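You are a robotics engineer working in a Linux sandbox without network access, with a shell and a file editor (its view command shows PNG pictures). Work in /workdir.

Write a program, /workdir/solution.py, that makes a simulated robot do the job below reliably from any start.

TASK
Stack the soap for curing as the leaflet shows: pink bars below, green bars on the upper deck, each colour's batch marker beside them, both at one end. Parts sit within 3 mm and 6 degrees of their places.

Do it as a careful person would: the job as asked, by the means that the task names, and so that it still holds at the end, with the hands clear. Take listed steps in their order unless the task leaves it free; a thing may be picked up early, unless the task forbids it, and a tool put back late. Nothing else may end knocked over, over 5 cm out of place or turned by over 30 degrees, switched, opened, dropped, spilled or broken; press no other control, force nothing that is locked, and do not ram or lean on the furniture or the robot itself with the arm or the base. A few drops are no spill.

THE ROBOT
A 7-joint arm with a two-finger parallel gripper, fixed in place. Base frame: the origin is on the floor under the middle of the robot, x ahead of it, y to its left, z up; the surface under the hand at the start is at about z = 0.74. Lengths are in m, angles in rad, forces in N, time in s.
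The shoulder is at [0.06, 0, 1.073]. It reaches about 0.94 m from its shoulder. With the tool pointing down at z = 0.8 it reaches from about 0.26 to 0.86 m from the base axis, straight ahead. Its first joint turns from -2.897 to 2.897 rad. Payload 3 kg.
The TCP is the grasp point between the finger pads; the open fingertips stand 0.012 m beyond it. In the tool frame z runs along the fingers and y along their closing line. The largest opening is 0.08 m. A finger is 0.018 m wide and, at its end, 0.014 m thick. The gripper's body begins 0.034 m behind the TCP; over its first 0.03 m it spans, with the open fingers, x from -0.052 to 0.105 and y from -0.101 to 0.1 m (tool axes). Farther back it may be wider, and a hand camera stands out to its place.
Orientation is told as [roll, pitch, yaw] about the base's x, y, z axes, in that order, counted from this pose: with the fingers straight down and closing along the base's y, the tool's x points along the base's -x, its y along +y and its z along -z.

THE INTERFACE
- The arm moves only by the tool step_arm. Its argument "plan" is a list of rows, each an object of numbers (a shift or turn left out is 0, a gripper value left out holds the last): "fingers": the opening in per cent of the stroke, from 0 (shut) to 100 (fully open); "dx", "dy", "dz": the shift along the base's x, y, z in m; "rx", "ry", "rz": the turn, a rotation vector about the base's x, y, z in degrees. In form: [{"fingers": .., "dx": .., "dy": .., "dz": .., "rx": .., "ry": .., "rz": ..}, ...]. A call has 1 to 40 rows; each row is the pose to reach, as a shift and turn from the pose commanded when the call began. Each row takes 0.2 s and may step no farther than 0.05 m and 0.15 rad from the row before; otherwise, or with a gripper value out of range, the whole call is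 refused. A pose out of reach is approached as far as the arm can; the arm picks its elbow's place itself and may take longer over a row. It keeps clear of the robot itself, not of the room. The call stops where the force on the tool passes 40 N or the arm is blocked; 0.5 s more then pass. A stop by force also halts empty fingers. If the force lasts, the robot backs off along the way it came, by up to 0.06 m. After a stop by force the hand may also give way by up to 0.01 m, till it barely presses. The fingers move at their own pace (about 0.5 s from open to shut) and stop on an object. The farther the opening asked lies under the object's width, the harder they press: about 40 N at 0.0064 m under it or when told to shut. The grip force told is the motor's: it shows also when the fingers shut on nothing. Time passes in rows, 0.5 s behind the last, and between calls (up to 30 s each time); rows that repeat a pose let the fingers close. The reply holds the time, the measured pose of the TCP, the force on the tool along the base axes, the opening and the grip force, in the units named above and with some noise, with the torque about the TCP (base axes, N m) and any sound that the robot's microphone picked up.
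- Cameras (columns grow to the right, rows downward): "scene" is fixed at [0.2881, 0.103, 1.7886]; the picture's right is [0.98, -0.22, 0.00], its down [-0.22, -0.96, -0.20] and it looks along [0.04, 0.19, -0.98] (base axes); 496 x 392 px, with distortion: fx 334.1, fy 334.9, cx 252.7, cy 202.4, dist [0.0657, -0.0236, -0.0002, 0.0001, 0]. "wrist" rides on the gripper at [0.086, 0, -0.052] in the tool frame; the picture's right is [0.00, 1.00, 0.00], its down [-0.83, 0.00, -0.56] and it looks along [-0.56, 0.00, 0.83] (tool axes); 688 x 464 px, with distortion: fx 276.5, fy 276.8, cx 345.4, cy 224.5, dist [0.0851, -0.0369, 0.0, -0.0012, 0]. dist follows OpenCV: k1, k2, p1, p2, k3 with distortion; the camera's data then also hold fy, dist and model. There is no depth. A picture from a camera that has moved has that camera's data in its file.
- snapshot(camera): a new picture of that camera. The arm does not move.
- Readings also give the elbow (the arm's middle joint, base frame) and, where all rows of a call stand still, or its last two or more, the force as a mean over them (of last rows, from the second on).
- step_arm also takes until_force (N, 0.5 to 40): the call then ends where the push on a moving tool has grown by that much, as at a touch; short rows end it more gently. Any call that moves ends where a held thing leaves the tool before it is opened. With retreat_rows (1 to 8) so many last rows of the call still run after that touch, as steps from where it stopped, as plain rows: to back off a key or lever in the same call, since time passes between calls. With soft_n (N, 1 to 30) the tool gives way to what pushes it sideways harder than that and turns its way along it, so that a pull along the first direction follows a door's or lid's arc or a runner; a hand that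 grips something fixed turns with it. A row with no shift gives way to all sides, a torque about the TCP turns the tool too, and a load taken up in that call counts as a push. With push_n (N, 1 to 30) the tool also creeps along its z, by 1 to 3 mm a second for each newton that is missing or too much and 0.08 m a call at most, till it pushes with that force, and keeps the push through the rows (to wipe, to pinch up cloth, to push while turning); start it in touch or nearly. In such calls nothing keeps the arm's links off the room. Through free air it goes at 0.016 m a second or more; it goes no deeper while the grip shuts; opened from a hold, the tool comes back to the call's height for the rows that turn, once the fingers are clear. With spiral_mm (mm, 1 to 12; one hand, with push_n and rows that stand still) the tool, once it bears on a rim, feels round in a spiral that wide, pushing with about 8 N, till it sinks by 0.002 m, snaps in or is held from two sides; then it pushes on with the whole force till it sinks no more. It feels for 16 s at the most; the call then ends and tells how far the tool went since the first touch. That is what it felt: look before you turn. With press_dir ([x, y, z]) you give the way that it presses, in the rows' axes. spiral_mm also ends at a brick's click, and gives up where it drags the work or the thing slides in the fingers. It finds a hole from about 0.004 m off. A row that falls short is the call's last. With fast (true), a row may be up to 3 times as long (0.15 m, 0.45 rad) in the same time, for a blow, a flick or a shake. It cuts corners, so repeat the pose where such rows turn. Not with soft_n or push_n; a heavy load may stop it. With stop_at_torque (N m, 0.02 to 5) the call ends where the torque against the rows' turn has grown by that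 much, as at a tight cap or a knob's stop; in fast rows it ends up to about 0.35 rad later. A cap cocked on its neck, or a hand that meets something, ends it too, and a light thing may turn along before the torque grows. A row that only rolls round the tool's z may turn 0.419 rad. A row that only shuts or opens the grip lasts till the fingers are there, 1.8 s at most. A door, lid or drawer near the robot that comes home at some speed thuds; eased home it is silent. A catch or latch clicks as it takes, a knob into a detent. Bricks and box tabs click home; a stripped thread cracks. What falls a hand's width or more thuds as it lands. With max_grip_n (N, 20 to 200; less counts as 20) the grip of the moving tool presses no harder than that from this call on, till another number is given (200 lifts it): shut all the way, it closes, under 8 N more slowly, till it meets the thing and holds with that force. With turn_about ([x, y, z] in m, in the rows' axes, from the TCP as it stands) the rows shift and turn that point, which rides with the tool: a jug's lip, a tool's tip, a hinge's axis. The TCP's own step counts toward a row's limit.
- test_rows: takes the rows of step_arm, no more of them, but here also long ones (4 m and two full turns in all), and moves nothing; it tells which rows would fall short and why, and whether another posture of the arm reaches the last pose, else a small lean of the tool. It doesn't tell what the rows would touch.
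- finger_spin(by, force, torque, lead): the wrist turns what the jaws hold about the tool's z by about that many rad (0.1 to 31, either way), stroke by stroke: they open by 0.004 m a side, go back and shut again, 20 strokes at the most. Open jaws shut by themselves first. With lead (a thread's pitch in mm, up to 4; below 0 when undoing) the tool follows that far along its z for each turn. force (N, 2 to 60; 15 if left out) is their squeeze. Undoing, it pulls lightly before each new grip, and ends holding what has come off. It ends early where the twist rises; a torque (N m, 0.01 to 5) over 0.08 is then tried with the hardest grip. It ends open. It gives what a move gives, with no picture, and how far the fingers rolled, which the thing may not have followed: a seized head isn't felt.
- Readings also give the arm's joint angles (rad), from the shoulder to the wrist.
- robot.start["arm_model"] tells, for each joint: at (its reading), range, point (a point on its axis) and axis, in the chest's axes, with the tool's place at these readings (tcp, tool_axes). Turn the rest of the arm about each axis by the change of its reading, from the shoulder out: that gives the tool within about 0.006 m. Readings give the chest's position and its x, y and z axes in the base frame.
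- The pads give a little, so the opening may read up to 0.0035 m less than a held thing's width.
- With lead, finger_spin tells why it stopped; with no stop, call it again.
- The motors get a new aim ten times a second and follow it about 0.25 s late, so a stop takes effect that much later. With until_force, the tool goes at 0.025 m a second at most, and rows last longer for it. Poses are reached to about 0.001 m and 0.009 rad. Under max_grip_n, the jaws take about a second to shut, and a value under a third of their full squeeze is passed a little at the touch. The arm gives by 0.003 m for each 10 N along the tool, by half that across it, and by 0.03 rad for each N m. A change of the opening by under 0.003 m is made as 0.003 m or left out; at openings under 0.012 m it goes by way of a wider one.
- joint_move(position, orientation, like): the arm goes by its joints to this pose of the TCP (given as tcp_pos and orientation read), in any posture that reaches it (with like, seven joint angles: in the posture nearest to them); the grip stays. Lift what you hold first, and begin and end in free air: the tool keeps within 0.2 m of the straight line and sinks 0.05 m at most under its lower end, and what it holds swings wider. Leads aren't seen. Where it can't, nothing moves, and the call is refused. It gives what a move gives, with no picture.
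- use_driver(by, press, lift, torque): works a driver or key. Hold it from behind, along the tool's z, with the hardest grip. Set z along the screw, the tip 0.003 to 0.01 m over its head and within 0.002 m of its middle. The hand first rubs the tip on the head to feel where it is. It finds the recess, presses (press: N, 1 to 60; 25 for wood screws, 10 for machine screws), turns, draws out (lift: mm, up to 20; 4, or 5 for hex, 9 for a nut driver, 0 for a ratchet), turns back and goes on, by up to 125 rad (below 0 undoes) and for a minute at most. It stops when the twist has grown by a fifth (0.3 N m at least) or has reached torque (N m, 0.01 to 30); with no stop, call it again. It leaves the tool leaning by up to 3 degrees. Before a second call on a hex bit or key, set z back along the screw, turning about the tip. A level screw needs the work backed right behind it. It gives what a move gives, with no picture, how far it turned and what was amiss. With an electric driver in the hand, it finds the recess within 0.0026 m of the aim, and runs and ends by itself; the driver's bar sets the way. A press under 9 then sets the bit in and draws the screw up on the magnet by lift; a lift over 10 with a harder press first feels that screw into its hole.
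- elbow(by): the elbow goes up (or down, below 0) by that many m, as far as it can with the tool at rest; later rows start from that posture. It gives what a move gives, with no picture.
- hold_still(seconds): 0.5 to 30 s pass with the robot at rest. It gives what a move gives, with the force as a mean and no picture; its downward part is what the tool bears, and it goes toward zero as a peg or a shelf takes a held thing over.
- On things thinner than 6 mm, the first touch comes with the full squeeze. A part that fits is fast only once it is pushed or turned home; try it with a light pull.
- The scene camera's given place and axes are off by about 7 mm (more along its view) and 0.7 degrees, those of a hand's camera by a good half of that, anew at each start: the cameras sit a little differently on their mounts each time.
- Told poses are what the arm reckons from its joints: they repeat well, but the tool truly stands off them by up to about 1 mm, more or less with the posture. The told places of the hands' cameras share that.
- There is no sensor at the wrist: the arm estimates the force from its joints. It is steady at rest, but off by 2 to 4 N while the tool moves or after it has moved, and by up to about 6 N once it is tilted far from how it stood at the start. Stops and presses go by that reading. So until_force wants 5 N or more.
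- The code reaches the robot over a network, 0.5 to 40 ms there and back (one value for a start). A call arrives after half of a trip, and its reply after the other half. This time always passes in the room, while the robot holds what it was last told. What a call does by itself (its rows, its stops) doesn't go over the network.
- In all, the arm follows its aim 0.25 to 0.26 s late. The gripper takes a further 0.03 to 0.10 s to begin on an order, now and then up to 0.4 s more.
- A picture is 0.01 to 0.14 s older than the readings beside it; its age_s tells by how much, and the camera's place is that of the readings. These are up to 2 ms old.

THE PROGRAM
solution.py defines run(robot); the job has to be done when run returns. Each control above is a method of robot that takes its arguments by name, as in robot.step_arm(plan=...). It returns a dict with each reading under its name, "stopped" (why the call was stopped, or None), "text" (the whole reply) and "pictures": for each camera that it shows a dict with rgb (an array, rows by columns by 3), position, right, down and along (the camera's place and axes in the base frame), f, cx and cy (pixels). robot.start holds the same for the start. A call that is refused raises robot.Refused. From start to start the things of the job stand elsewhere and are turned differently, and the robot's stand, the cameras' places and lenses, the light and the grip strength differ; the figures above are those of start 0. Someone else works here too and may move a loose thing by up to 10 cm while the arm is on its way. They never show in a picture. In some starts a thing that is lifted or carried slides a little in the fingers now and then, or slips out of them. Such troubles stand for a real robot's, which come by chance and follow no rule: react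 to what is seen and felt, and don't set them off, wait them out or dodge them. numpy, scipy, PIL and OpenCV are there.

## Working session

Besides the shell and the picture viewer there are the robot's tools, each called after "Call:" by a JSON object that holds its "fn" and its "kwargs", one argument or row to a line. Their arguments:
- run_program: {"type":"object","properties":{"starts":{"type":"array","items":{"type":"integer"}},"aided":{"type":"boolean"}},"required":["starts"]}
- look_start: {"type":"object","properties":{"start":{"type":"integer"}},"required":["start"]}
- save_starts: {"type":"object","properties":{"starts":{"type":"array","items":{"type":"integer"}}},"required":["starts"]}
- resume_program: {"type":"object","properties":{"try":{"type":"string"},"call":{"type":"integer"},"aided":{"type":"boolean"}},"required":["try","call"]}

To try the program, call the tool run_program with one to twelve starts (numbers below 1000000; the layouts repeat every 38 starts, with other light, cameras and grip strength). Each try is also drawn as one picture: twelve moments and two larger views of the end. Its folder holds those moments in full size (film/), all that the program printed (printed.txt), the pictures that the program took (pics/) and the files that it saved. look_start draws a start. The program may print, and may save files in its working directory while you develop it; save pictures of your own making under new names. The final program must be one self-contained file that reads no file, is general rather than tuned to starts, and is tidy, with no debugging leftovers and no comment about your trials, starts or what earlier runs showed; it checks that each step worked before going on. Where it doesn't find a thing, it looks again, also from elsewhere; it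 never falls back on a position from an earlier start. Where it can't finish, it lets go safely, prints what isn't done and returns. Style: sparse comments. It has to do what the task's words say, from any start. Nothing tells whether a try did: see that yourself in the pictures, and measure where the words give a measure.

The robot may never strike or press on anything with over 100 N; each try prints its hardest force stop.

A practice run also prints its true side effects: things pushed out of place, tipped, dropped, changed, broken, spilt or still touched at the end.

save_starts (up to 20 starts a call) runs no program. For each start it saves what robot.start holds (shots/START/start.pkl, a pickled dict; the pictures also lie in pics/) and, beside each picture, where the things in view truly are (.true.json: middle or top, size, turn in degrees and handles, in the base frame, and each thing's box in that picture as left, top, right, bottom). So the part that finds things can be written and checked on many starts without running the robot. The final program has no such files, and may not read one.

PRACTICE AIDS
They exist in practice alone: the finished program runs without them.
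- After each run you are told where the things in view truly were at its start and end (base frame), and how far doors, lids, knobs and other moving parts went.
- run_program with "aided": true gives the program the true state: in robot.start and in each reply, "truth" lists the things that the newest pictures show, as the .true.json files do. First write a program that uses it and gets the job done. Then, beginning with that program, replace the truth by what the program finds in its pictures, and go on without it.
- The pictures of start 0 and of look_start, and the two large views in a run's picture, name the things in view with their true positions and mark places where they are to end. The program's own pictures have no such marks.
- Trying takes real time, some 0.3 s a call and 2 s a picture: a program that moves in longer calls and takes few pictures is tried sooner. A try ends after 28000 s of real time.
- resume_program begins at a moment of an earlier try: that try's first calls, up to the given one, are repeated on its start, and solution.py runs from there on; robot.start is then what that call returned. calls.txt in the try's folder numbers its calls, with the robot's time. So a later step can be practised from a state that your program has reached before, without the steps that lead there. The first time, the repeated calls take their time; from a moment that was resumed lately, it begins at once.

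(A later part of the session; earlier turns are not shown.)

Call:
{"fn": "run_program", "kwargs": {
  "starts": [58,59,60,61,62,63,64,65,66,67,68,69]
}}

```text
start 58: the program ran to its end; ended at 573 s after 325 calls; force stops 0; side effects: none; picture: runs/038_start58/film.png
truly, at the start (base frame, m): rack base middle [0.544, 0.545, 0.754], turned -44.0 degrees; upper deck middle [0.405, 0.402, 0.749], turned -45.0 degrees; rack post middle [0.401, 0.729, 0.804], turned 45.0 degrees; rack post middle [0.367, 0.763, 0.804], turned 45.0 degrees; rack post middle [0.722, 0.408, 0.804], turned 45.0 degrees; rack post middle [0.756, 0.374, 0.804], turned 45.0 degrees; pink soap bar middle [0.258, 0.544, 0.773], turned 42.0 degrees; pink soap bar middle [0.191, 0.683, 0.773], turned -112.0 degrees; pink soap bar middle [0.598, 0.196, 0.773], turned 42.0 degrees; pink soap bar middle [0.281, 0.666, 0.773], turned 40.0 degrees; pink soap bar middle [0.643, 0.332, 0.773], turned 42.0 degrees; pink soap bar middle [0.746, 0.261, 0.773], turned -152.0 degrees; pink batch marker middle [0.384, 0.824, 0.765], turned -34.0 degrees; green soap bar middle [0.207, 0.565, 0.773], turned 36.0 degrees; green soap bar middle [0.547, 0.251, 0.773], turned 36.0 degrees; green soap bar middle [0.664, 0.176, 0.773], turned 41.0 degrees
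truly, at the end (base frame, m): rack base middle [0.544, 0.545, 0.754], turned -44.0 degrees; upper deck middle [0.544, 0.545, 0.872], turned -44.0 degrees; rack post middle [0.458, 0.683, 0.815], turned 4.0 degrees; rack post middle [0.403, 0.626, 0.815], turned 56.0 degrees; rack post middle [0.628, 0.407, 0.815], turned 90.0 degrees; pink soap bar middle [0.461, 0.626, 0.793], turned 46.0 degrees; pink soap bar middle [0.561, 0.529, 0.793], turned -133.0 degrees; pink soap bar middle [0.593, 0.497, 0.793], turned 46.0 degrees; pink soap bar middle [0.495, 0.594, 0.793], turned 47.0 degrees; pink soap bar middle [0.526, 0.562, 0.793], turned 45.0 degrees; pink soap bar middle [0.627, 0.464, 0.793], turned -135.0 degrees; green soap bar middle [0.496, 0.593, 0.906], turned 47.0 degrees; green soap bar middle [0.562, 0.527, 0.906], turned 46.0 degrees; green soap bar middle [0.593, 0.496, 0.906], turned 45.0 degrees; green soap bar middle [0.46, 0.624, 0.906], turned 45.0 degrees; green soap bar middle [0.527, 0.561, 0.906], turned -134.0 degrees
[325] ** The stack is complete.
326 calls, 81 pictures, 1059 s, cpu 92 s

start 59: the program ran to its end; ended at 467 s after 282 calls; force stops 0; side effects: none; picture: runs/038_start59/film.png
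truly, at the start (base frame, m): rack base middle [0.497, 0.378, 0.754], turned -49.0 degrees; upper deck middle [0.368, 0.241, 0.749], turned -46.0 degrees; rack post middle [0.366, 0.552, 0.804], turned 45.0 degrees; rack post middle [0.332, 0.586, 0.804], turned 45.0 degrees; rack post middle [0.687, 0.231, 0.804], turned 45.0 degrees; rack post middle [0.721, 0.197, 0.804], turned 45.0 degrees; pink soap bar middle [0.201, 0.386, 0.773], turned 42.0 degrees; pink soap bar middle [0.101, 0.448, 0.773], turned 38.0 degrees; pink soap bar middle [0.571, 0.02, 0.773], turned 27.0 degrees; pink soap bar middle [0.254, 0.523, 0.773], turned 42.0 degrees; pink soap bar middle [0.608, 0.16, 0.773], turned 34.0 degrees; pink soap bar middle [0.693, 0.084, 0.773], turned -113.0 degrees; pink batch marker middle [0.455, 0.636, 0.765], turned 124.0 degrees; green soap bar middle [0.167, 0.429, 0.773], turned 56.0 degrees; green soap bar middle [0.507, 0.071, 0.773], turned 49.0 degrees; green soap bar middle [0.63, -0.012, 0.773], turned -138.0 degrees
truly, at the end (base frame, m): rack base middle [0.497, 0.378, 0.754], turned -49.0 degrees; upper deck middle [0.497, 0.379, 0.872], turned -49.0 degrees; rack post middle [0.424, 0.523, 0.815], turned -4.0 degrees; rack post middle [0.365, 0.471, 0.815], turned 34.0 degrees; rack post middle [0.569, 0.234, 0.815], turned 33.0 degrees; pink soap bar middle [0.482, 0.396, 0.793], turned 41.0 degrees; pink soap bar middle [0.511, 0.361, 0.793], turned 41.0 degrees; pink soap bar middle [0.574, 0.29, 0.793], turned 41.0 degrees; pink soap bar middle [0.423, 0.466, 0.793], turned -139.0 degrees; pink soap bar middle [0.542, 0.325, 0.793], turned 41.0 degrees; pink soap bar middle [0.453, 0.429, 0.793], turned -138.0 degrees;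 green soap bar middle [0.483, 0.395, 0.906], turned 41.0 degrees; green soap bar middle [0.513, 0.361, 0.906], turned 41.0 degrees; green soap bar middle [0.543, 0.326, 0.906], turned -139.0 degrees; green soap bar middle [0.422, 0.465, 0.906], turned 41.0 degrees; green soap bar middle [0.454, 0.43, 0.906], turned 41.0 degrees
[282] ** The stack is complete.
283 calls, 68 pictures, 859 s, cpu 64 s

start 60: the program ran to its end; ended at 1108 s after 574 calls; force stops 0; side effects: none; picture: runs/038_start60/film.png
truly, at the start (base frame, m): rack base middle [0.423, 0.422, 0.754], turned -45.0 degrees; upper deck middle [0.309, 0.317, 0.749], turned -47.0 degrees; rack post middle [0.295, 0.623, 0.804], turned 45.0 degrees; rack post middle [0.261, 0.657, 0.804], turned 45.0 degrees; rack post middle [0.616, 0.302, 0.804], turned 45.0 degrees; rack post middle [0.65, 0.268, 0.804], turned 45.0 degrees; pink soap bar middle [0.135, 0.451, 0.773], turned 49.0 degrees; pink soap bar middle [0.038, 0.534, 0.773], turned 52.0 degrees; pink soap bar middle [0.476, 0.099, 0.773], turned 46.0 degrees; pink soap bar middle [0.19, 0.581, 0.773], turned 30.0 degrees; pink soap bar middle [0.522, 0.213, 0.773], turned 37.0 degrees; pink soap bar middle [0.635, 0.169, 0.773], turned -138.0 degrees; pink batch marker middle [0.172, 0.675, 0.748], turned 154.0 degrees; green soap bar middle [0.067, 0.487, 0.773], turned 35.0 degrees; green soap bar middle [0.43, 0.138, 0.773], turned 45.0 degrees; green soap bar middle [0.546, 0.079, 0.773], turned 32.0 degrees
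truly, at the end (base frame, m): rack base middle [0.423, 0.422, 0.754], turned -45.0 degrees; upper deck middle [0.422, 0.423, 0.872], turned -45.0 degrees; rack post middle [0.34, 0.562, 0.815], turned 64.0 degrees; rack post middle [0.283, 0.505, 0.815], turned 42.0 degrees; rack post middle [0.504, 0.283, 0.815], turned 60.0 degrees; pink soap bar middle [0.504, 0.341, 0.793], turned 45.0 degrees; pink soap bar middle [0.341, 0.504, 0.793], turned 45.0 degrees; pink soap bar middle [0.406, 0.439, 0.793], turned 45.0 degrees; pink soap bar middle [0.439, 0.405, 0.793], turned 46.0 degrees; pink soap bar middle [0.374, 0.474, 0.793], turned 45.0 degrees; pink soap bar middle [0.47, 0.373, 0.793], turned -135.0 degrees; green soap bar middle [0.44, 0.405, 0.906], turned 45.0 degrees; green soap bar middle [0.505, 0.341, 0.906], turned 46.0 degrees; green soap bar middle [0.24, 0.45, 0.753], turned -94.0 degrees; green soap bar middle [0.406, 0.439, 0.906], turned 45.0 degrees; green soap bar middle [0.372, 0.473, 0.906], turned 45.0 degrees
[114] ** STOP stopped in row 7: the held thing left the tool; the commanded pose is now the measured one
[114] ** Setback: the pink bar slipped out.
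[345] ** STOP stopped in row 11: the held thing left the tool; the commanded pose is now the measured one
[345] ** Setback: the green bar slipped out.
[411] ** Setback: the arm doesn't get there: out of reach.
[443] ** STOP stopped in row 16: the held thing left the tool; the commanded pose is now the measured one
[443] ** Setback: the green bar slipped out.
[574] ** Not finished: there is no room or reach for moving the green bar.
575 calls, 150 pictures, 1912 s, cpu 216 s

start 61: the program ran to its end; ended at 482 s after 292 calls; force stops 0; side effects: none; picture: runs/038_start61/film.png
truly, at the start (base frame, m): rack base middle [0.532, -0.083, 0.754], turned -85.0 degrees; upper deck middle [0.371, -0.1, 0.749], turned -90.0 degrees; rack post middle [0.599, 0.132, 0.804], turned 0.0 degrees; rack post middle [0.599, 0.18, 0.804], turned 0.0 degrees; rack post middle [0.599, -0.322, 0.804], turned 0.0 degrees; rack post middle [0.599, -0.37, 0.804], turned 0.0 degrees; pink soap bar middle [0.333, 0.123, 0.773], turned -15.0 degrees; pink soap bar middle [0.35, 0.255, 0.773], turned 17.0 degrees; pink soap bar middle [0.38, -0.382, 0.773], turned 3.0 degrees; pink soap bar middle [0.5, 0.177, 0.773], turned 12.0 degrees; pink soap bar middle [0.516, -0.311, 0.773], turned -14.0 degrees; pink soap bar middle [0.47, -0.435, 0.773], turned -13.0 degrees; pink batch marker middle [0.663, 0.236, 0.765], turned -7.0 degrees; green soap bar middle [0.364, 0.188, 0.773], turned 0.0 degrees; green soap bar middle [0.396, -0.307, 0.773], turned -1.0 degrees; green soap bar middle [0.361, -0.434, 0.773], turned -5.0 degrees
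truly, at the end (base frame, m): rack base middle [0.532, -0.083, 0.754], turned -85.0 degrees; upper deck middle [0.532, -0.083, 0.872], turned -85.0 degrees; rack post middle [0.558, 0.077, 0.815], turned -57.0 degrees; rack post middle [0.478, 0.07, 0.815], turned -23.0 degrees; rack post middle [0.505, -0.243, 0.815], turned 12.0 degrees; pink soap bar middle [0.527, -0.016, 0.793], turned 5.0 degrees; pink soap bar middle [0.535, -0.107, 0.793], turned 6.0 degrees; pink soap bar middle [0.521, 0.031, 0.793], turned 5.0 degrees; pink soap bar middle [0.529, -0.06, 0.793], turned 5.0 degrees; pink soap bar middle [0.542, -0.199, 0.793], turned 6.0 degrees; pink soap bar middle [0.538, -0.152, 0.793], turned 5.0 degrees; green soap bar middle [0.529, -0.059, 0.906], turned 5.0 degrees; green soap bar middle [0.534, -0.108, 0.906], turned 5.0 degrees; green soap bar middle [0.538, -0.152, 0.906], turned 5.0 degrees; green soap bar middle [0.521, 0.032, 0.906], turned 5.0 degrees; green soap bar middle [0.527, -0.014, 0.906], turned -173.0 degrees
[292] ** The stack is complete.
293 calls, 71 pictures, 881 s, cpu 64 s

start 62: the program ran to its end; ended at 541 s after 308 calls; force stops 0; side effects: none; picture: runs/038_start62/film.png
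truly, at the start (base frame, m): rack base middle [0.455, 0.408, 0.754], turned -44.0 degrees; upper deck middle [0.352, 0.295, 0.749], turned 131.0 degrees; rack post middle [0.366, 0.623, 0.804], turned 45.0 degrees; rack post middle [0.332, 0.657, 0.804], turned 45.0 degrees; rack post middle [0.687, 0.302, 0.804], turned 45.0 degrees; rack post middle [0.721, 0.268, 0.804], turned 45.0 degrees; pink soap bar middle [0.185, 0.428, 0.773], turned 41.0 degrees; pink soap bar middle [0.091, 0.521, 0.773], turned -94.0 degrees; pink soap bar middle [0.556, 0.116, 0.773], turned 48.0 degrees; pink soap bar middle [0.236, 0.606, 0.773], turned 60.0 degrees; pink soap bar middle [0.585, 0.242, 0.773], turned 46.0 degrees; pink soap bar middle [0.679, 0.148, 0.773], turned 57.0 degrees; pink batch marker middle [0.353, 0.776, 0.765], turned -164.0 degrees; green soap bar middle [0.172, 0.5, 0.773], turned -128.0 degrees; green soap bar middle [0.517, 0.159, 0.773], turned 57.0 degrees; green soap bar middle [0.585, 0.041, 0.773], turned 93.0 degrees
truly, at the end (base frame, m): rack base middle [0.455, 0.408, 0.754], turned -44.0 degrees; upper deck middle [0.455, 0.409, 0.872], turned 136.0 degrees; rack post middle [0.37, 0.547, 0.815], turned -4.0 degrees; rack post middle [0.314, 0.489, 0.815], turned 55.0 degrees; rack post middle [0.538, 0.27, 0.815], turned 35.0 degrees; pink soap bar middle [0.439, 0.425, 0.793], turned 46.0 degrees; pink soap bar middle [0.472, 0.392, 0.793], turned -134.0 degrees; pink soap bar middle [0.504, 0.36, 0.793], turned 46.0 degrees; pink soap bar middle [0.406, 0.456, 0.793], turned 47.0 degrees; pink soap bar middle [0.372, 0.489, 0.793], turned 46.0 degrees; pink soap bar middle [0.537, 0.327, 0.793], turned 45.0 degrees; green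 soap bar middle [0.405, 0.456, 0.906], turned -137.0 degrees; green soap bar middle [0.538, 0.327, 0.906], turned 46.0 degrees; green soap bar middle [0.504, 0.36, 0.906], turned 45.0 degrees; green soap bar middle [0.373, 0.49, 0.906], turned 45.0 degrees; green soap bar middle [0.439, 0.425, 0.906], turned -135.0 degrees
[308] ** The stack is complete.
309 calls, 74 pictures, 1011 s, cpu 87 s

start 63: the program ran to its end; ended at 474 s after 283 calls; force stops 0; side effects: none; picture: runs/038_start63/film.png
truly, at the start (base frame, m): rack base middle [0.435, 0.432, 0.754], turned -53.0 degrees; upper deck middle [0.264, 0.29, 0.749], turned -44.0 degrees; rack post middle [0.295, 0.623, 0.804], turned 45.0 degrees; rack post middle [0.261, 0.657, 0.804], turned 45.0 degrees; rack post middle [0.616, 0.302, 0.804], turned 45.0 degrees; rack post middle [0.65, 0.268, 0.804], turned 45.0 degrees; pink soap bar middle [0.124, 0.441, 0.773], turned 47.0 degrees; pink soap bar middle [0.013, 0.519, 0.773], turned 46.0 degrees; pink soap bar middle [0.485, 0.108, 0.773], turned 32.0 degrees; pink soap bar middle [0.172, 0.571, 0.773], turned 43.0 degrees; pink soap bar middle [0.535, 0.234, 0.773], turned 44.0 degrees; pink soap bar middle [0.604, 0.144, 0.773], turned 35.0 degrees; pink batch marker middle [0.32, 0.786, 0.765], turned -37.0 degrees; green soap bar middle [0.069, 0.472, 0.773], turned 40.0 degrees; green soap bar middle [0.418, 0.117, 0.773], turned 43.0 degrees; green soap bar middle [0.532, 0.046, 0.773], turned -110.0 degrees
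truly, at the end (base frame, m): rack base middle [0.435, 0.432, 0.754], turned -53.0 degrees; upper deck middle [0.436, 0.431, 0.872], turned -53.0 degrees; rack post middle [0.371, 0.58, 0.815], turned 32.0 degrees; rack post middle [0.308, 0.531, 0.815], turned 28.0 degrees; rack post middle [0.498, 0.282, 0.815], turned 59.0 degrees; pink soap bar middle [0.478, 0.377, 0.793], turned 37.0 degrees; pink soap bar middle [0.45, 0.412, 0.793], turned 38.0 degrees; pink soap bar middle [0.394, 0.487, 0.793], turned 40.0 degrees; pink soap bar middle [0.421, 0.45, 0.793], turned 37.0 degrees; pink soap bar middle [0.366, 0.524, 0.793], turned 38.0 degrees; pink soap bar middle [0.506, 0.339, 0.793], turned 37.0 degrees; green soap bar middle [0.422, 0.45, 0.906], turned 38.0 degrees; green soap bar middle [0.451, 0.412, 0.906], turned 37.0 degrees; green soap bar middle [0.478, 0.376, 0.906], turned -142.0 degrees; green soap bar middle [0.366, 0.522, 0.906], turned 37.0 degrees; green soap bar middle [0.393, 0.485, 0.906], turned 39.0 degrees
[283] ** The stack is complete.
284 calls, 71 pictures, 894 s, cpu 66 s

start 64: the program ran to its end; ended at 464 s after 283 calls; force stops 0; side effects: none; picture: runs/038_start64/film.png
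truly, at the start (base frame, m): rack base middle [0.574, -0.151, 0.754], turned -86.0 degrees; upper deck middle [0.371, -0.147, 0.749], turned -92.0 degrees; rack post middle [0.599, 0.082, 0.804], turned 0.0 degrees; rack post middle [0.599, 0.13, 0.804], turned 0.0 degrees; rack post middle [0.599, -0.372, 0.804], turned 0.0 degrees; rack post middle [0.599, -0.42, 0.804], turned 0.0 degrees; pink soap bar middle [0.33, 0.067, 0.773], turned -1.0 degrees; pink soap bar middle [0.34, 0.208, 0.773], turned -161.0 degrees; pink soap bar middle [0.372, -0.418, 0.773], turned 13.0 degrees; pink soap bar middle [0.484, 0.141, 0.773], turned -3.0 degrees; pink soap bar middle [0.499, -0.375, 0.773], turned -175.0 degrees; pink soap bar middle [0.489, -0.495, 0.773], turned -5.0 degrees; pink batch marker middle [0.734, 0.15, 0.765], turned 59.0 degrees; green soap bar middle [0.351, 0.129, 0.773], turned -20.0 degrees; green soap bar middle [0.392, -0.357, 0.773], turned -2.0 degrees; green soap bar middle [0.329, -0.496, 0.773], turned -7.0 degrees
truly, at the end (base frame, m): rack base middle [0.574, -0.151, 0.754], turned -86.0 degrees; upper deck middle [0.574, -0.152, 0.872], turned -86.0 degrees; rack post middle [0.602, 0.007, 0.815], turned -60.0 degrees; rack post middle [0.522, 0.003, 0.815], turned -22.0 degrees; rack post middle [0.544, -0.311, 0.815], turned 3.0 degrees; pink soap bar middle [0.572, -0.129, 0.793], turned 4.0 degrees; pink soap bar middle [0.575, -0.175, 0.793], turned -176.0 degrees; pink soap bar middle [0.582, -0.268, 0.793], turned 4.0 degrees; pink soap bar middle [0.566, -0.037, 0.793], turned 4.0 degrees; pink soap bar middle [0.57, -0.084, 0.793], turned -176.0 degrees; pink soap bar middle [0.577, -0.222, 0.793], turned 4.0 degrees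; green soap bar middle [0.572, -0.129, 0.906], turned 4.0 degrees; green soap bar middle [0.575, -0.177, 0.906], turned 4.0 degrees; green soap bar middle [0.579, -0.221, 0.906], turned 4.0 degrees; green soap bar middle [0.565, -0.037, 0.906], turned 4.0 degrees; green soap bar middle [0.569, -0.084, 0.906], turned 6.0 degrees
[283] ** The stack is complete.
284 calls, 68 pictures, 878 s, cpu 69 s

start 65: the program ran to its end; ended at 843 s after 454 calls; force stops 0; side effects: none; picture: runs/038_start65/film.png
truly, at the start (base frame, m): rack base middle [0.516, 0.462, 0.754], turned -44.0 degrees; upper deck middle [0.38, 0.313, 0.749], turned -45.0 degrees; rack post middle [0.401, 0.658, 0.804], turned 45.0 degrees; rack post middle [0.367, 0.692, 0.804], turned 45.0 degrees; rack post middle [0.722, 0.337, 0.804], turned 45.0 degrees; rack post middle [0.756, 0.303, 0.804], turned 45.0 degrees; pink soap bar middle [0.234, 0.471, 0.773], turned 52.0 degrees; pink soap bar middle [0.129, 0.56, 0.773], turned -149.0 degrees; pink soap bar middle [0.572, 0.124, 0.773], turned 43.0 degrees; pink soap bar middle [0.31, 0.627, 0.773], turned 40.0 degrees; pink soap bar middle [0.631, 0.252, 0.773], turned 53.0 degrees; pink soap bar middle [0.763, 0.204, 0.773], turned 33.0 degrees; pink batch marker middle [0.316, 0.751, 0.765], turned 178.0 degrees; green soap bar middle [0.168, 0.512, 0.773], turned 43.0 degrees; green soap bar middle [0.539, 0.159, 0.773], turned 43.0 degrees; green soap bar middle [0.617, 0.071, 0.773], turned -106.0 degrees
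truly, at the end (base frame, m): rack base middle [0.516, 0.462, 0.754], turned -44.0 degrees; upper deck middle [0.516, 0.462, 0.872], turned -44.0 degrees; rack post middle [0.431, 0.6, 0.815], turned 5.0 degrees; rack post middle [0.375, 0.543, 0.815], turned 33.0 degrees; rack post middle [0.599, 0.323, 0.815], turned 59.0 degrees; pink soap bar middle [0.533, 0.445, 0.793], turned 46.0 degrees; pink soap bar middle [0.466, 0.509, 0.793], turned -134.0 degrees; pink soap bar middle [0.433, 0.542, 0.793], turned 45.0 degrees; pink soap bar middle [0.499, 0.478, 0.793], turned 45.0 degrees; pink soap bar middle [0.565, 0.414, 0.793], turned 46.0 degrees; pink soap bar middle [0.598, 0.38, 0.793], turned 46.0 degrees; green soap bar middle [0.467, 0.509, 0.906], turned 44.0 degrees; green soap bar middle [0.6, 0.38, 0.906], turned 46.0 degrees; green soap bar middle [0.565, 0.414, 0.906], turned -135.0 degrees; green soap bar middle [0.433, 0.543, 0.906], turned 46.0 degrees; green soap bar middle [0.533, 0.446, 0.906], turned -133.0 degrees
[153] ** STOP stopped in row 6: the held thing left the tool; the commanded pose is now the measured one
[153] ** Setback: the pink bar slipped out.
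[191] ** STOP stopped in row 11: the held thing left the tool; the commanded pose is now the measured one
[191] ** Setback: the pink bar slipped out.
[230] ** Setback: the pink bar has turned in the fingers.
[454] ** The stack is complete.
455 calls, 126 pictures, 1502 s, cpu 171 s

start 66: the program ran to its end; ended at 765 s after 445 calls; force stops 0; side effects: none; picture: runs/038_start66/film.png
truly, at the start (base frame, m): rack base middle [0.436, 0.461, 0.754], turned -48.0 degrees; upper deck middle [0.335, 0.335, 0.749], turned -50.0 degrees; rack post middle [0.33, 0.658, 0.804], turned 45.0 degrees; rack post middle [0.296, 0.692, 0.804], turned 45.0 degrees; rack post middle [0.651, 0.337, 0.804], turned 45.0 degrees; rack post middle [0.685, 0.303, 0.804], turned 45.0 degrees; pink soap bar middle [0.167, 0.495, 0.773], turned 48.0 degrees; pink soap bar middle [0.071, 0.563, 0.773], turned 41.0 degrees; pink soap bar middle [0.52, 0.12, 0.773], turned 45.0 degrees; pink soap bar middle [0.229, 0.616, 0.773], turned 42.0 degrees; pink soap bar middle [0.58, 0.264, 0.773], turned 45.0 degrees; pink soap bar middle [0.635, 0.174, 0.773], turned 40.0 degrees; pink batch marker middle [0.359, 0.797, 0.765], turned -159.0 degrees; green soap bar middle [0.135, 0.534, 0.773], turned 43.0 degrees; green soap bar middle [0.474, 0.16, 0.773], turned 50.0 degrees; green soap bar middle [0.573, 0.086, 0.773], turned 42.0 degrees
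truly, at the end (base frame, m): rack base middle [0.436, 0.461, 0.754], turned -48.0 degrees; upper deck middle [0.436, 0.462, 0.872], turned -48.0 degrees; rack post middle [0.361, 0.605, 0.815], turned 35.0 degrees; rack post middle [0.302, 0.551, 0.815], turned 26.0 degrees; rack post middle [0.511, 0.317, 0.815], turned 69.0 degrees; pink soap bar middle [0.359, 0.546, 0.793], turned 42.0 degrees; pink soap bar middle [0.512, 0.375, 0.793], turned 42.0 degrees; pink soap bar middle [0.452, 0.443, 0.793], turned 42.0 degrees; pink soap bar middle [0.421, 0.478, 0.793], turned 42.0 degrees; pink soap bar middle [0.391, 0.512, 0.793], turned 43.0 degrees; pink soap bar middle [0.482, 0.409, 0.793], turned 42.0 degrees; green soap bar middle [0.391, 0.514, 0.906], turned 44.0 degrees; green soap bar middle [0.452, 0.442, 0.906], turned 42.0 degrees; green soap bar middle [0.482, 0.41, 0.906], turned -138.0 degrees; green soap bar middle [0.359, 0.548, 0.906], turned 42.0 degrees; green soap bar middle [0.421, 0.479, 0.906], turned -138.0 degrees
[286] ** STOP stopped in row 6: the held thing left the tool; the commanded pose is now the measured one
[286] ** Setback: the green bar slipped out.
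[395] ** STOP stopped in row 2: the held thing left the tool; the commanded pose is now the measured one
[395] ** Setback: the green bar slipped out.
[445] ** The stack is complete.
446 calls, 116 pictures, 1357 s, cpu 126 s

start 67: the program ran to its end; ended at 536 s after 318 calls; force stops 0; side effects: none; picture: runs/038_start67/film.png
truly, at the start (base frame, m): rack base middle [0.725, -0.106, 0.754], turned -87.0 degrees; upper deck middle [0.576, -0.108, 0.749], turned -88.0 degrees; rack post middle [0.799, 0.132, 0.804], turned 0.0 degrees; rack post middle [0.799, 0.18, 0.804], turned 0.0 degrees; rack post middle [0.799, -0.322, 0.804], turned 0.0 degrees; rack post middle [0.799, -0.37, 0.804], turned 0.0 degrees; pink soap bar middle [0.567, 0.119, 0.773], turned 9.0 degrees; pink soap bar middle [0.521, 0.238, 0.773], turned -161.0 degrees; pink soap bar middle [0.531, -0.368, 0.773], turned -1.0 degrees; pink soap bar middle [0.704, 0.181, 0.773], turned -15.0 degrees; pink soap bar middle [0.7, -0.316, 0.773], turned 0.0 degrees; pink soap bar middle [0.711, -0.442, 0.773], turned -21.0 degrees; pink batch marker middle [0.908, 0.247, 0.765], turned 52.0 degrees; green soap bar middle [0.561, 0.173, 0.773], turned -3.0 degrees; green soap bar middle [0.548, -0.321, 0.773], turned -4.0 degrees; green soap bar middle [0.576, -0.439, 0.773], turned 14.0 degrees
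truly, at the end (base frame, m): rack base middle [0.725, -0.106, 0.754], turned -87.0 degrees; upper deck middle [0.725, -0.106, 0.872], turned -87.0 degrees; rack post middle [0.757, 0.052, 0.815], turned -30.0 degrees; rack post middle [0.677, 0.049, 0.815], turned 4.0 degrees; rack post middle [0.693, -0.265, 0.815], turned 3.0 degrees; pink soap bar middle [0.729, -0.176, 0.793], turned 3.0 degrees; pink soap bar middle [0.726, -0.131, 0.793], turned -177.0 degrees; pink soap bar middle [0.72, 0.008, 0.793], turned 3.0 degrees; pink soap bar middle [0.722, -0.039, 0.793], turned 3.0 degrees; pink soap bar middle [0.725, -0.084, 0.793], turned 3.0 degrees; pink soap bar middle [0.731, -0.223, 0.793], turned 3.0 degrees; green soap bar middle [0.722, -0.037, 0.906], turned 5.0 degrees; green soap bar middle [0.731, -0.221, 0.906], turned 3.0 degrees; green soap bar middle [0.73, -0.174, 0.906], turned 3.0 degrees; green soap bar middle [0.719, 0.009, 0.906], turned 3.0 degrees; green soap bar middle [0.725, -0.083, 0.906], turned 3.0 degrees
[318] ** The stack is complete.
319 calls, 80 pictures, 1002 s, cpu 76 s

start 68: the program ran to its end; ended at 544 s after 327 calls; force stops 0; side effects: none; picture: runs/038_start68/film.png
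truly, at the start (base frame, m): rack base middle [0.401, 0.48, 0.754], turned -41.0 degrees; upper deck middle [0.293, 0.374, 0.749], turned -43.0 degrees; rack post middle [0.295, 0.694, 0.804], turned 45.0 degrees; rack post middle [0.261, 0.728, 0.804], turned 45.0 degrees; rack post middle [0.616, 0.373, 0.804], turned 45.0 degrees; rack post middle [0.65, 0.339, 0.804], turned 45.0 degrees; pink soap bar middle [0.123, 0.505, 0.773], turned 31.0 degrees; pink soap bar middle [0.032, 0.581, 0.773], turned 32.0 degrees; pink soap bar middle [0.401, 0.146, 0.773], turned 129.0 degrees; pink soap bar middle [0.171, 0.651, 0.773], turned -134.0 degrees; pink soap bar middle [0.551, 0.313, 0.773], turned 48.0 degrees; pink soap bar middle [0.626, 0.209, 0.773], turned 47.0 degrees; pink batch marker middle [0.316, 0.76, 0.765], turned -48.0 degrees; green soap bar middle [0.096, 0.565, 0.773], turned 50.0 degrees; green soap bar middle [0.459, 0.236, 0.773], turned 53.0 degrees; green soap bar middle [0.525, 0.146, 0.773], turned -10.0 degrees
truly, at the end (base frame, m): rack base middle [0.401, 0.48, 0.754], turned -41.0 degrees; upper deck middle [0.4, 0.481, 0.872], turned -41.0 degrees; rack post middle [0.307, 0.613, 0.815], turned 41.0 degrees; rack post middle [0.255, 0.552, 0.815], turned 35.0 degrees; rack post middle [0.493, 0.347, 0.815], turned 65.0 degrees; pink soap bar middle [0.349, 0.525, 0.793], turned 50.0 degrees; pink soap bar middle [0.313, 0.556, 0.793], turned 49.0 degrees; pink soap bar middle [0.418, 0.464, 0.793], turned -130.0 degrees; pink soap bar middle [0.382, 0.496, 0.793], turned -131.0 degrees; pink soap bar middle [0.489, 0.404, 0.793], turned 49.0 degrees; pink soap bar middle [0.452, 0.435, 0.793], turned 49.0 degrees; green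 soap bar middle [0.349, 0.524, 0.906], turned 49.0 degrees; green soap bar middle [0.488, 0.404, 0.906], turned 49.0 degrees; green soap bar middle [0.451, 0.436, 0.906], turned 49.0 degrees; green soap bar middle [0.311, 0.556, 0.906], turned -131.0 degrees; green soap bar middle [0.381, 0.497, 0.906], turned 50.0 degrees
[327] ** The stack is complete.
328 calls, 78 pictures, 1008 s, cpu 81 s

start 69: the program ran to its end; ended at 518 s after 320 calls; force stops 0; side effects: none; picture: runs/038_start69/film.png
truly, at the start (base frame, m): rack base middle [0.461, 0.452, 0.754], turned -50.0 degrees; upper deck middle [0.324, 0.311, 0.749], turned -45.0 degrees; rack post middle [0.33, 0.658, 0.804], turned 45.0 degrees; rack post middle [0.296, 0.692, 0.804], turned 45.0 degrees; rack post middle [0.651, 0.337, 0.804], turned 45.0 degrees; rack post middle [0.685, 0.303, 0.804], turned 45.0 degrees; pink soap bar middle [0.174, 0.489, 0.773], turned 53.0 degrees; pink soap bar middle [0.08, 0.563, 0.773], turned -147.0 degrees; pink soap bar middle [0.53, 0.143, 0.773], turned 56.0 degrees; pink soap bar middle [0.208, 0.602, 0.773], turned 39.0 degrees; pink soap bar middle [0.569, 0.267, 0.773], turned 44.0 degrees; pink soap bar middle [0.656, 0.154, 0.773], turned 45.0 degrees; pink batch marker middle [0.226, 0.716, 0.765], turned 69.0 degrees; green soap bar middle [0.12, 0.53, 0.773], turned 45.0 degrees; green soap bar middle [0.478, 0.179, 0.773], turned 45.0 degrees; green soap bar middle [0.564, 0.079, 0.773], turned 50.0 degrees
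truly, at the end (base frame, m): rack base middle [0.461, 0.452, 0.754], turned -50.0 degrees; upper deck middle [0.461, 0.452, 0.872], turned -50.0 degrees; rack post middle [0.389, 0.597, 0.815], turned 23.0 degrees; rack post middle [0.328, 0.545, 0.815], turned 56.0 degrees; rack post middle [0.532, 0.306, 0.815], turned 64.0 degrees; pink soap bar middle [0.475, 0.434, 0.793], turned 42.0 degrees; pink soap bar middle [0.445, 0.47, 0.793], turned -140.0 degrees; pink soap bar middle [0.417, 0.504, 0.793], turned 39.0 degrees; pink soap bar middle [0.505, 0.399, 0.793], turned 40.0 degrees; pink soap bar middle [0.385, 0.54, 0.793], turned 40.0 degrees; pink soap bar middle [0.536, 0.363, 0.793], turned 40.0 degrees; green soap bar middle [0.416, 0.505, 0.906], turned 43.0 degrees; green soap bar middle [0.475, 0.435, 0.906], turned 41.0 degrees; green soap bar middle [0.504, 0.4, 0.906], turned 40.0 degrees; green soap bar middle [0.385, 0.54, 0.906], turned 40.0 degrees; green soap bar middle [0.444, 0.471, 0.906], turned 40.0 degrees
[183] ** Setback: the deck slipped out.
[184] ** STOP stopped in row 1: the held thing left the tool; the commanded pose is now the measured one
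[184] ** Setback: the arm stopped: stopped in row 1: the held thing left the tool; the commanded pose is now the measured one.
[320] ** The stack is complete.
321 calls, 80 pictures, 963 s, cpu 74 s
```

```bash
cd /workdir; ls; wc -l src/*; cat build.sh; ls runs | tail -15
```

```text
build.sh
c0.pkl
c1.pkl
cal0.py
cam.py
carries.py
col0.py
dl.py
drop.py
drops.pkl
ed.py
ends.py
gs.py
held
heldres.pkl
heldres_old.pkl
hl.py
jl.py
keys.txt
lib0.py
light.pkl
m2.py
m3.py
m4.py
m5.py
meas.py
mkres.py
mkw.py
mo.py
o0.txt
o1.txt
phys.py
pics
rec.out
rec.py
rec.txt
rec_bar1.txt
rl.py
runs
shots
sim.py
solution.py
src
src_013
src_016
src_019
src_020
src_024
src_031
src_032
start0
t1.py
t10.py
t11.py
t12.py
t13.py
t14.py
t15.py
t16.py
t17.py
t18.py
t19.py
t2.py
t20.py
t21.py
t22.py
t23.py
t24.py
t25.py
t26.py
t27.py
t28.py
t3.py
t30.py
t31.py
t32.py
t33.py
t34.py
t35.py
t36.py
t37.py
t38.py
t39.py
t4.py
t40.py
t41.py
t42.py
t43.py
t44.py
t45.py
t46.py
t47.py
t48.py
t49.py
t5.py
t50.py
t51.py
t52.py
t53.py
t54.py
t55.py
t56.out
t56.py
t57.py
t58.py
t6.py
t60.py
t61.py
t62.py
t63.py
t64.py
t65.py
t66.py
t67.py
t68.py
t69.py
t7.py
t70.py
t71.py
t72.py
t73.py
t74.py
t75.py
t76.py
t77.py
t78.py
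t79.py
t8.py
t80.py
t81.py
t82.py
t83.pkl
t83.py
t84.py
t85.py
t86.py
t9.py
tl.py
tv.py
v
worlds.pkl
x4.npy
   434 src/a_base.py
   233 src/b_detect.py
    98 src/b_find.py
   183 src/b_fit.py
   180 src/c_arm.py
   390 src/d_plan.py
    56 src/dev.py
   194 src/e_order.py
   453 src/f_job.py
    26 src/t_drop.py
    13 src/t_near.py
    15 src/t_reach.py
    25 src/t_survey.py
  2300 total
cd /workdir/src; cat a_base.py b_find.py b_fit.py b_detect.py c_arm.py d_plan.py e_order.py f_job.py dev.py > ../solution.py; cd ..; python -c "import ast;ast.parse(open('solution.py').read())"; python -m pyflakes solution.py 2>/dev/null | head
035_start22
036_start22
037_start22
038_start58
038_start59
038_start60
038_start61
038_start62
038_start63
038_start64
038_start65
038_start66
038_start67
038_start68
038_start69
```

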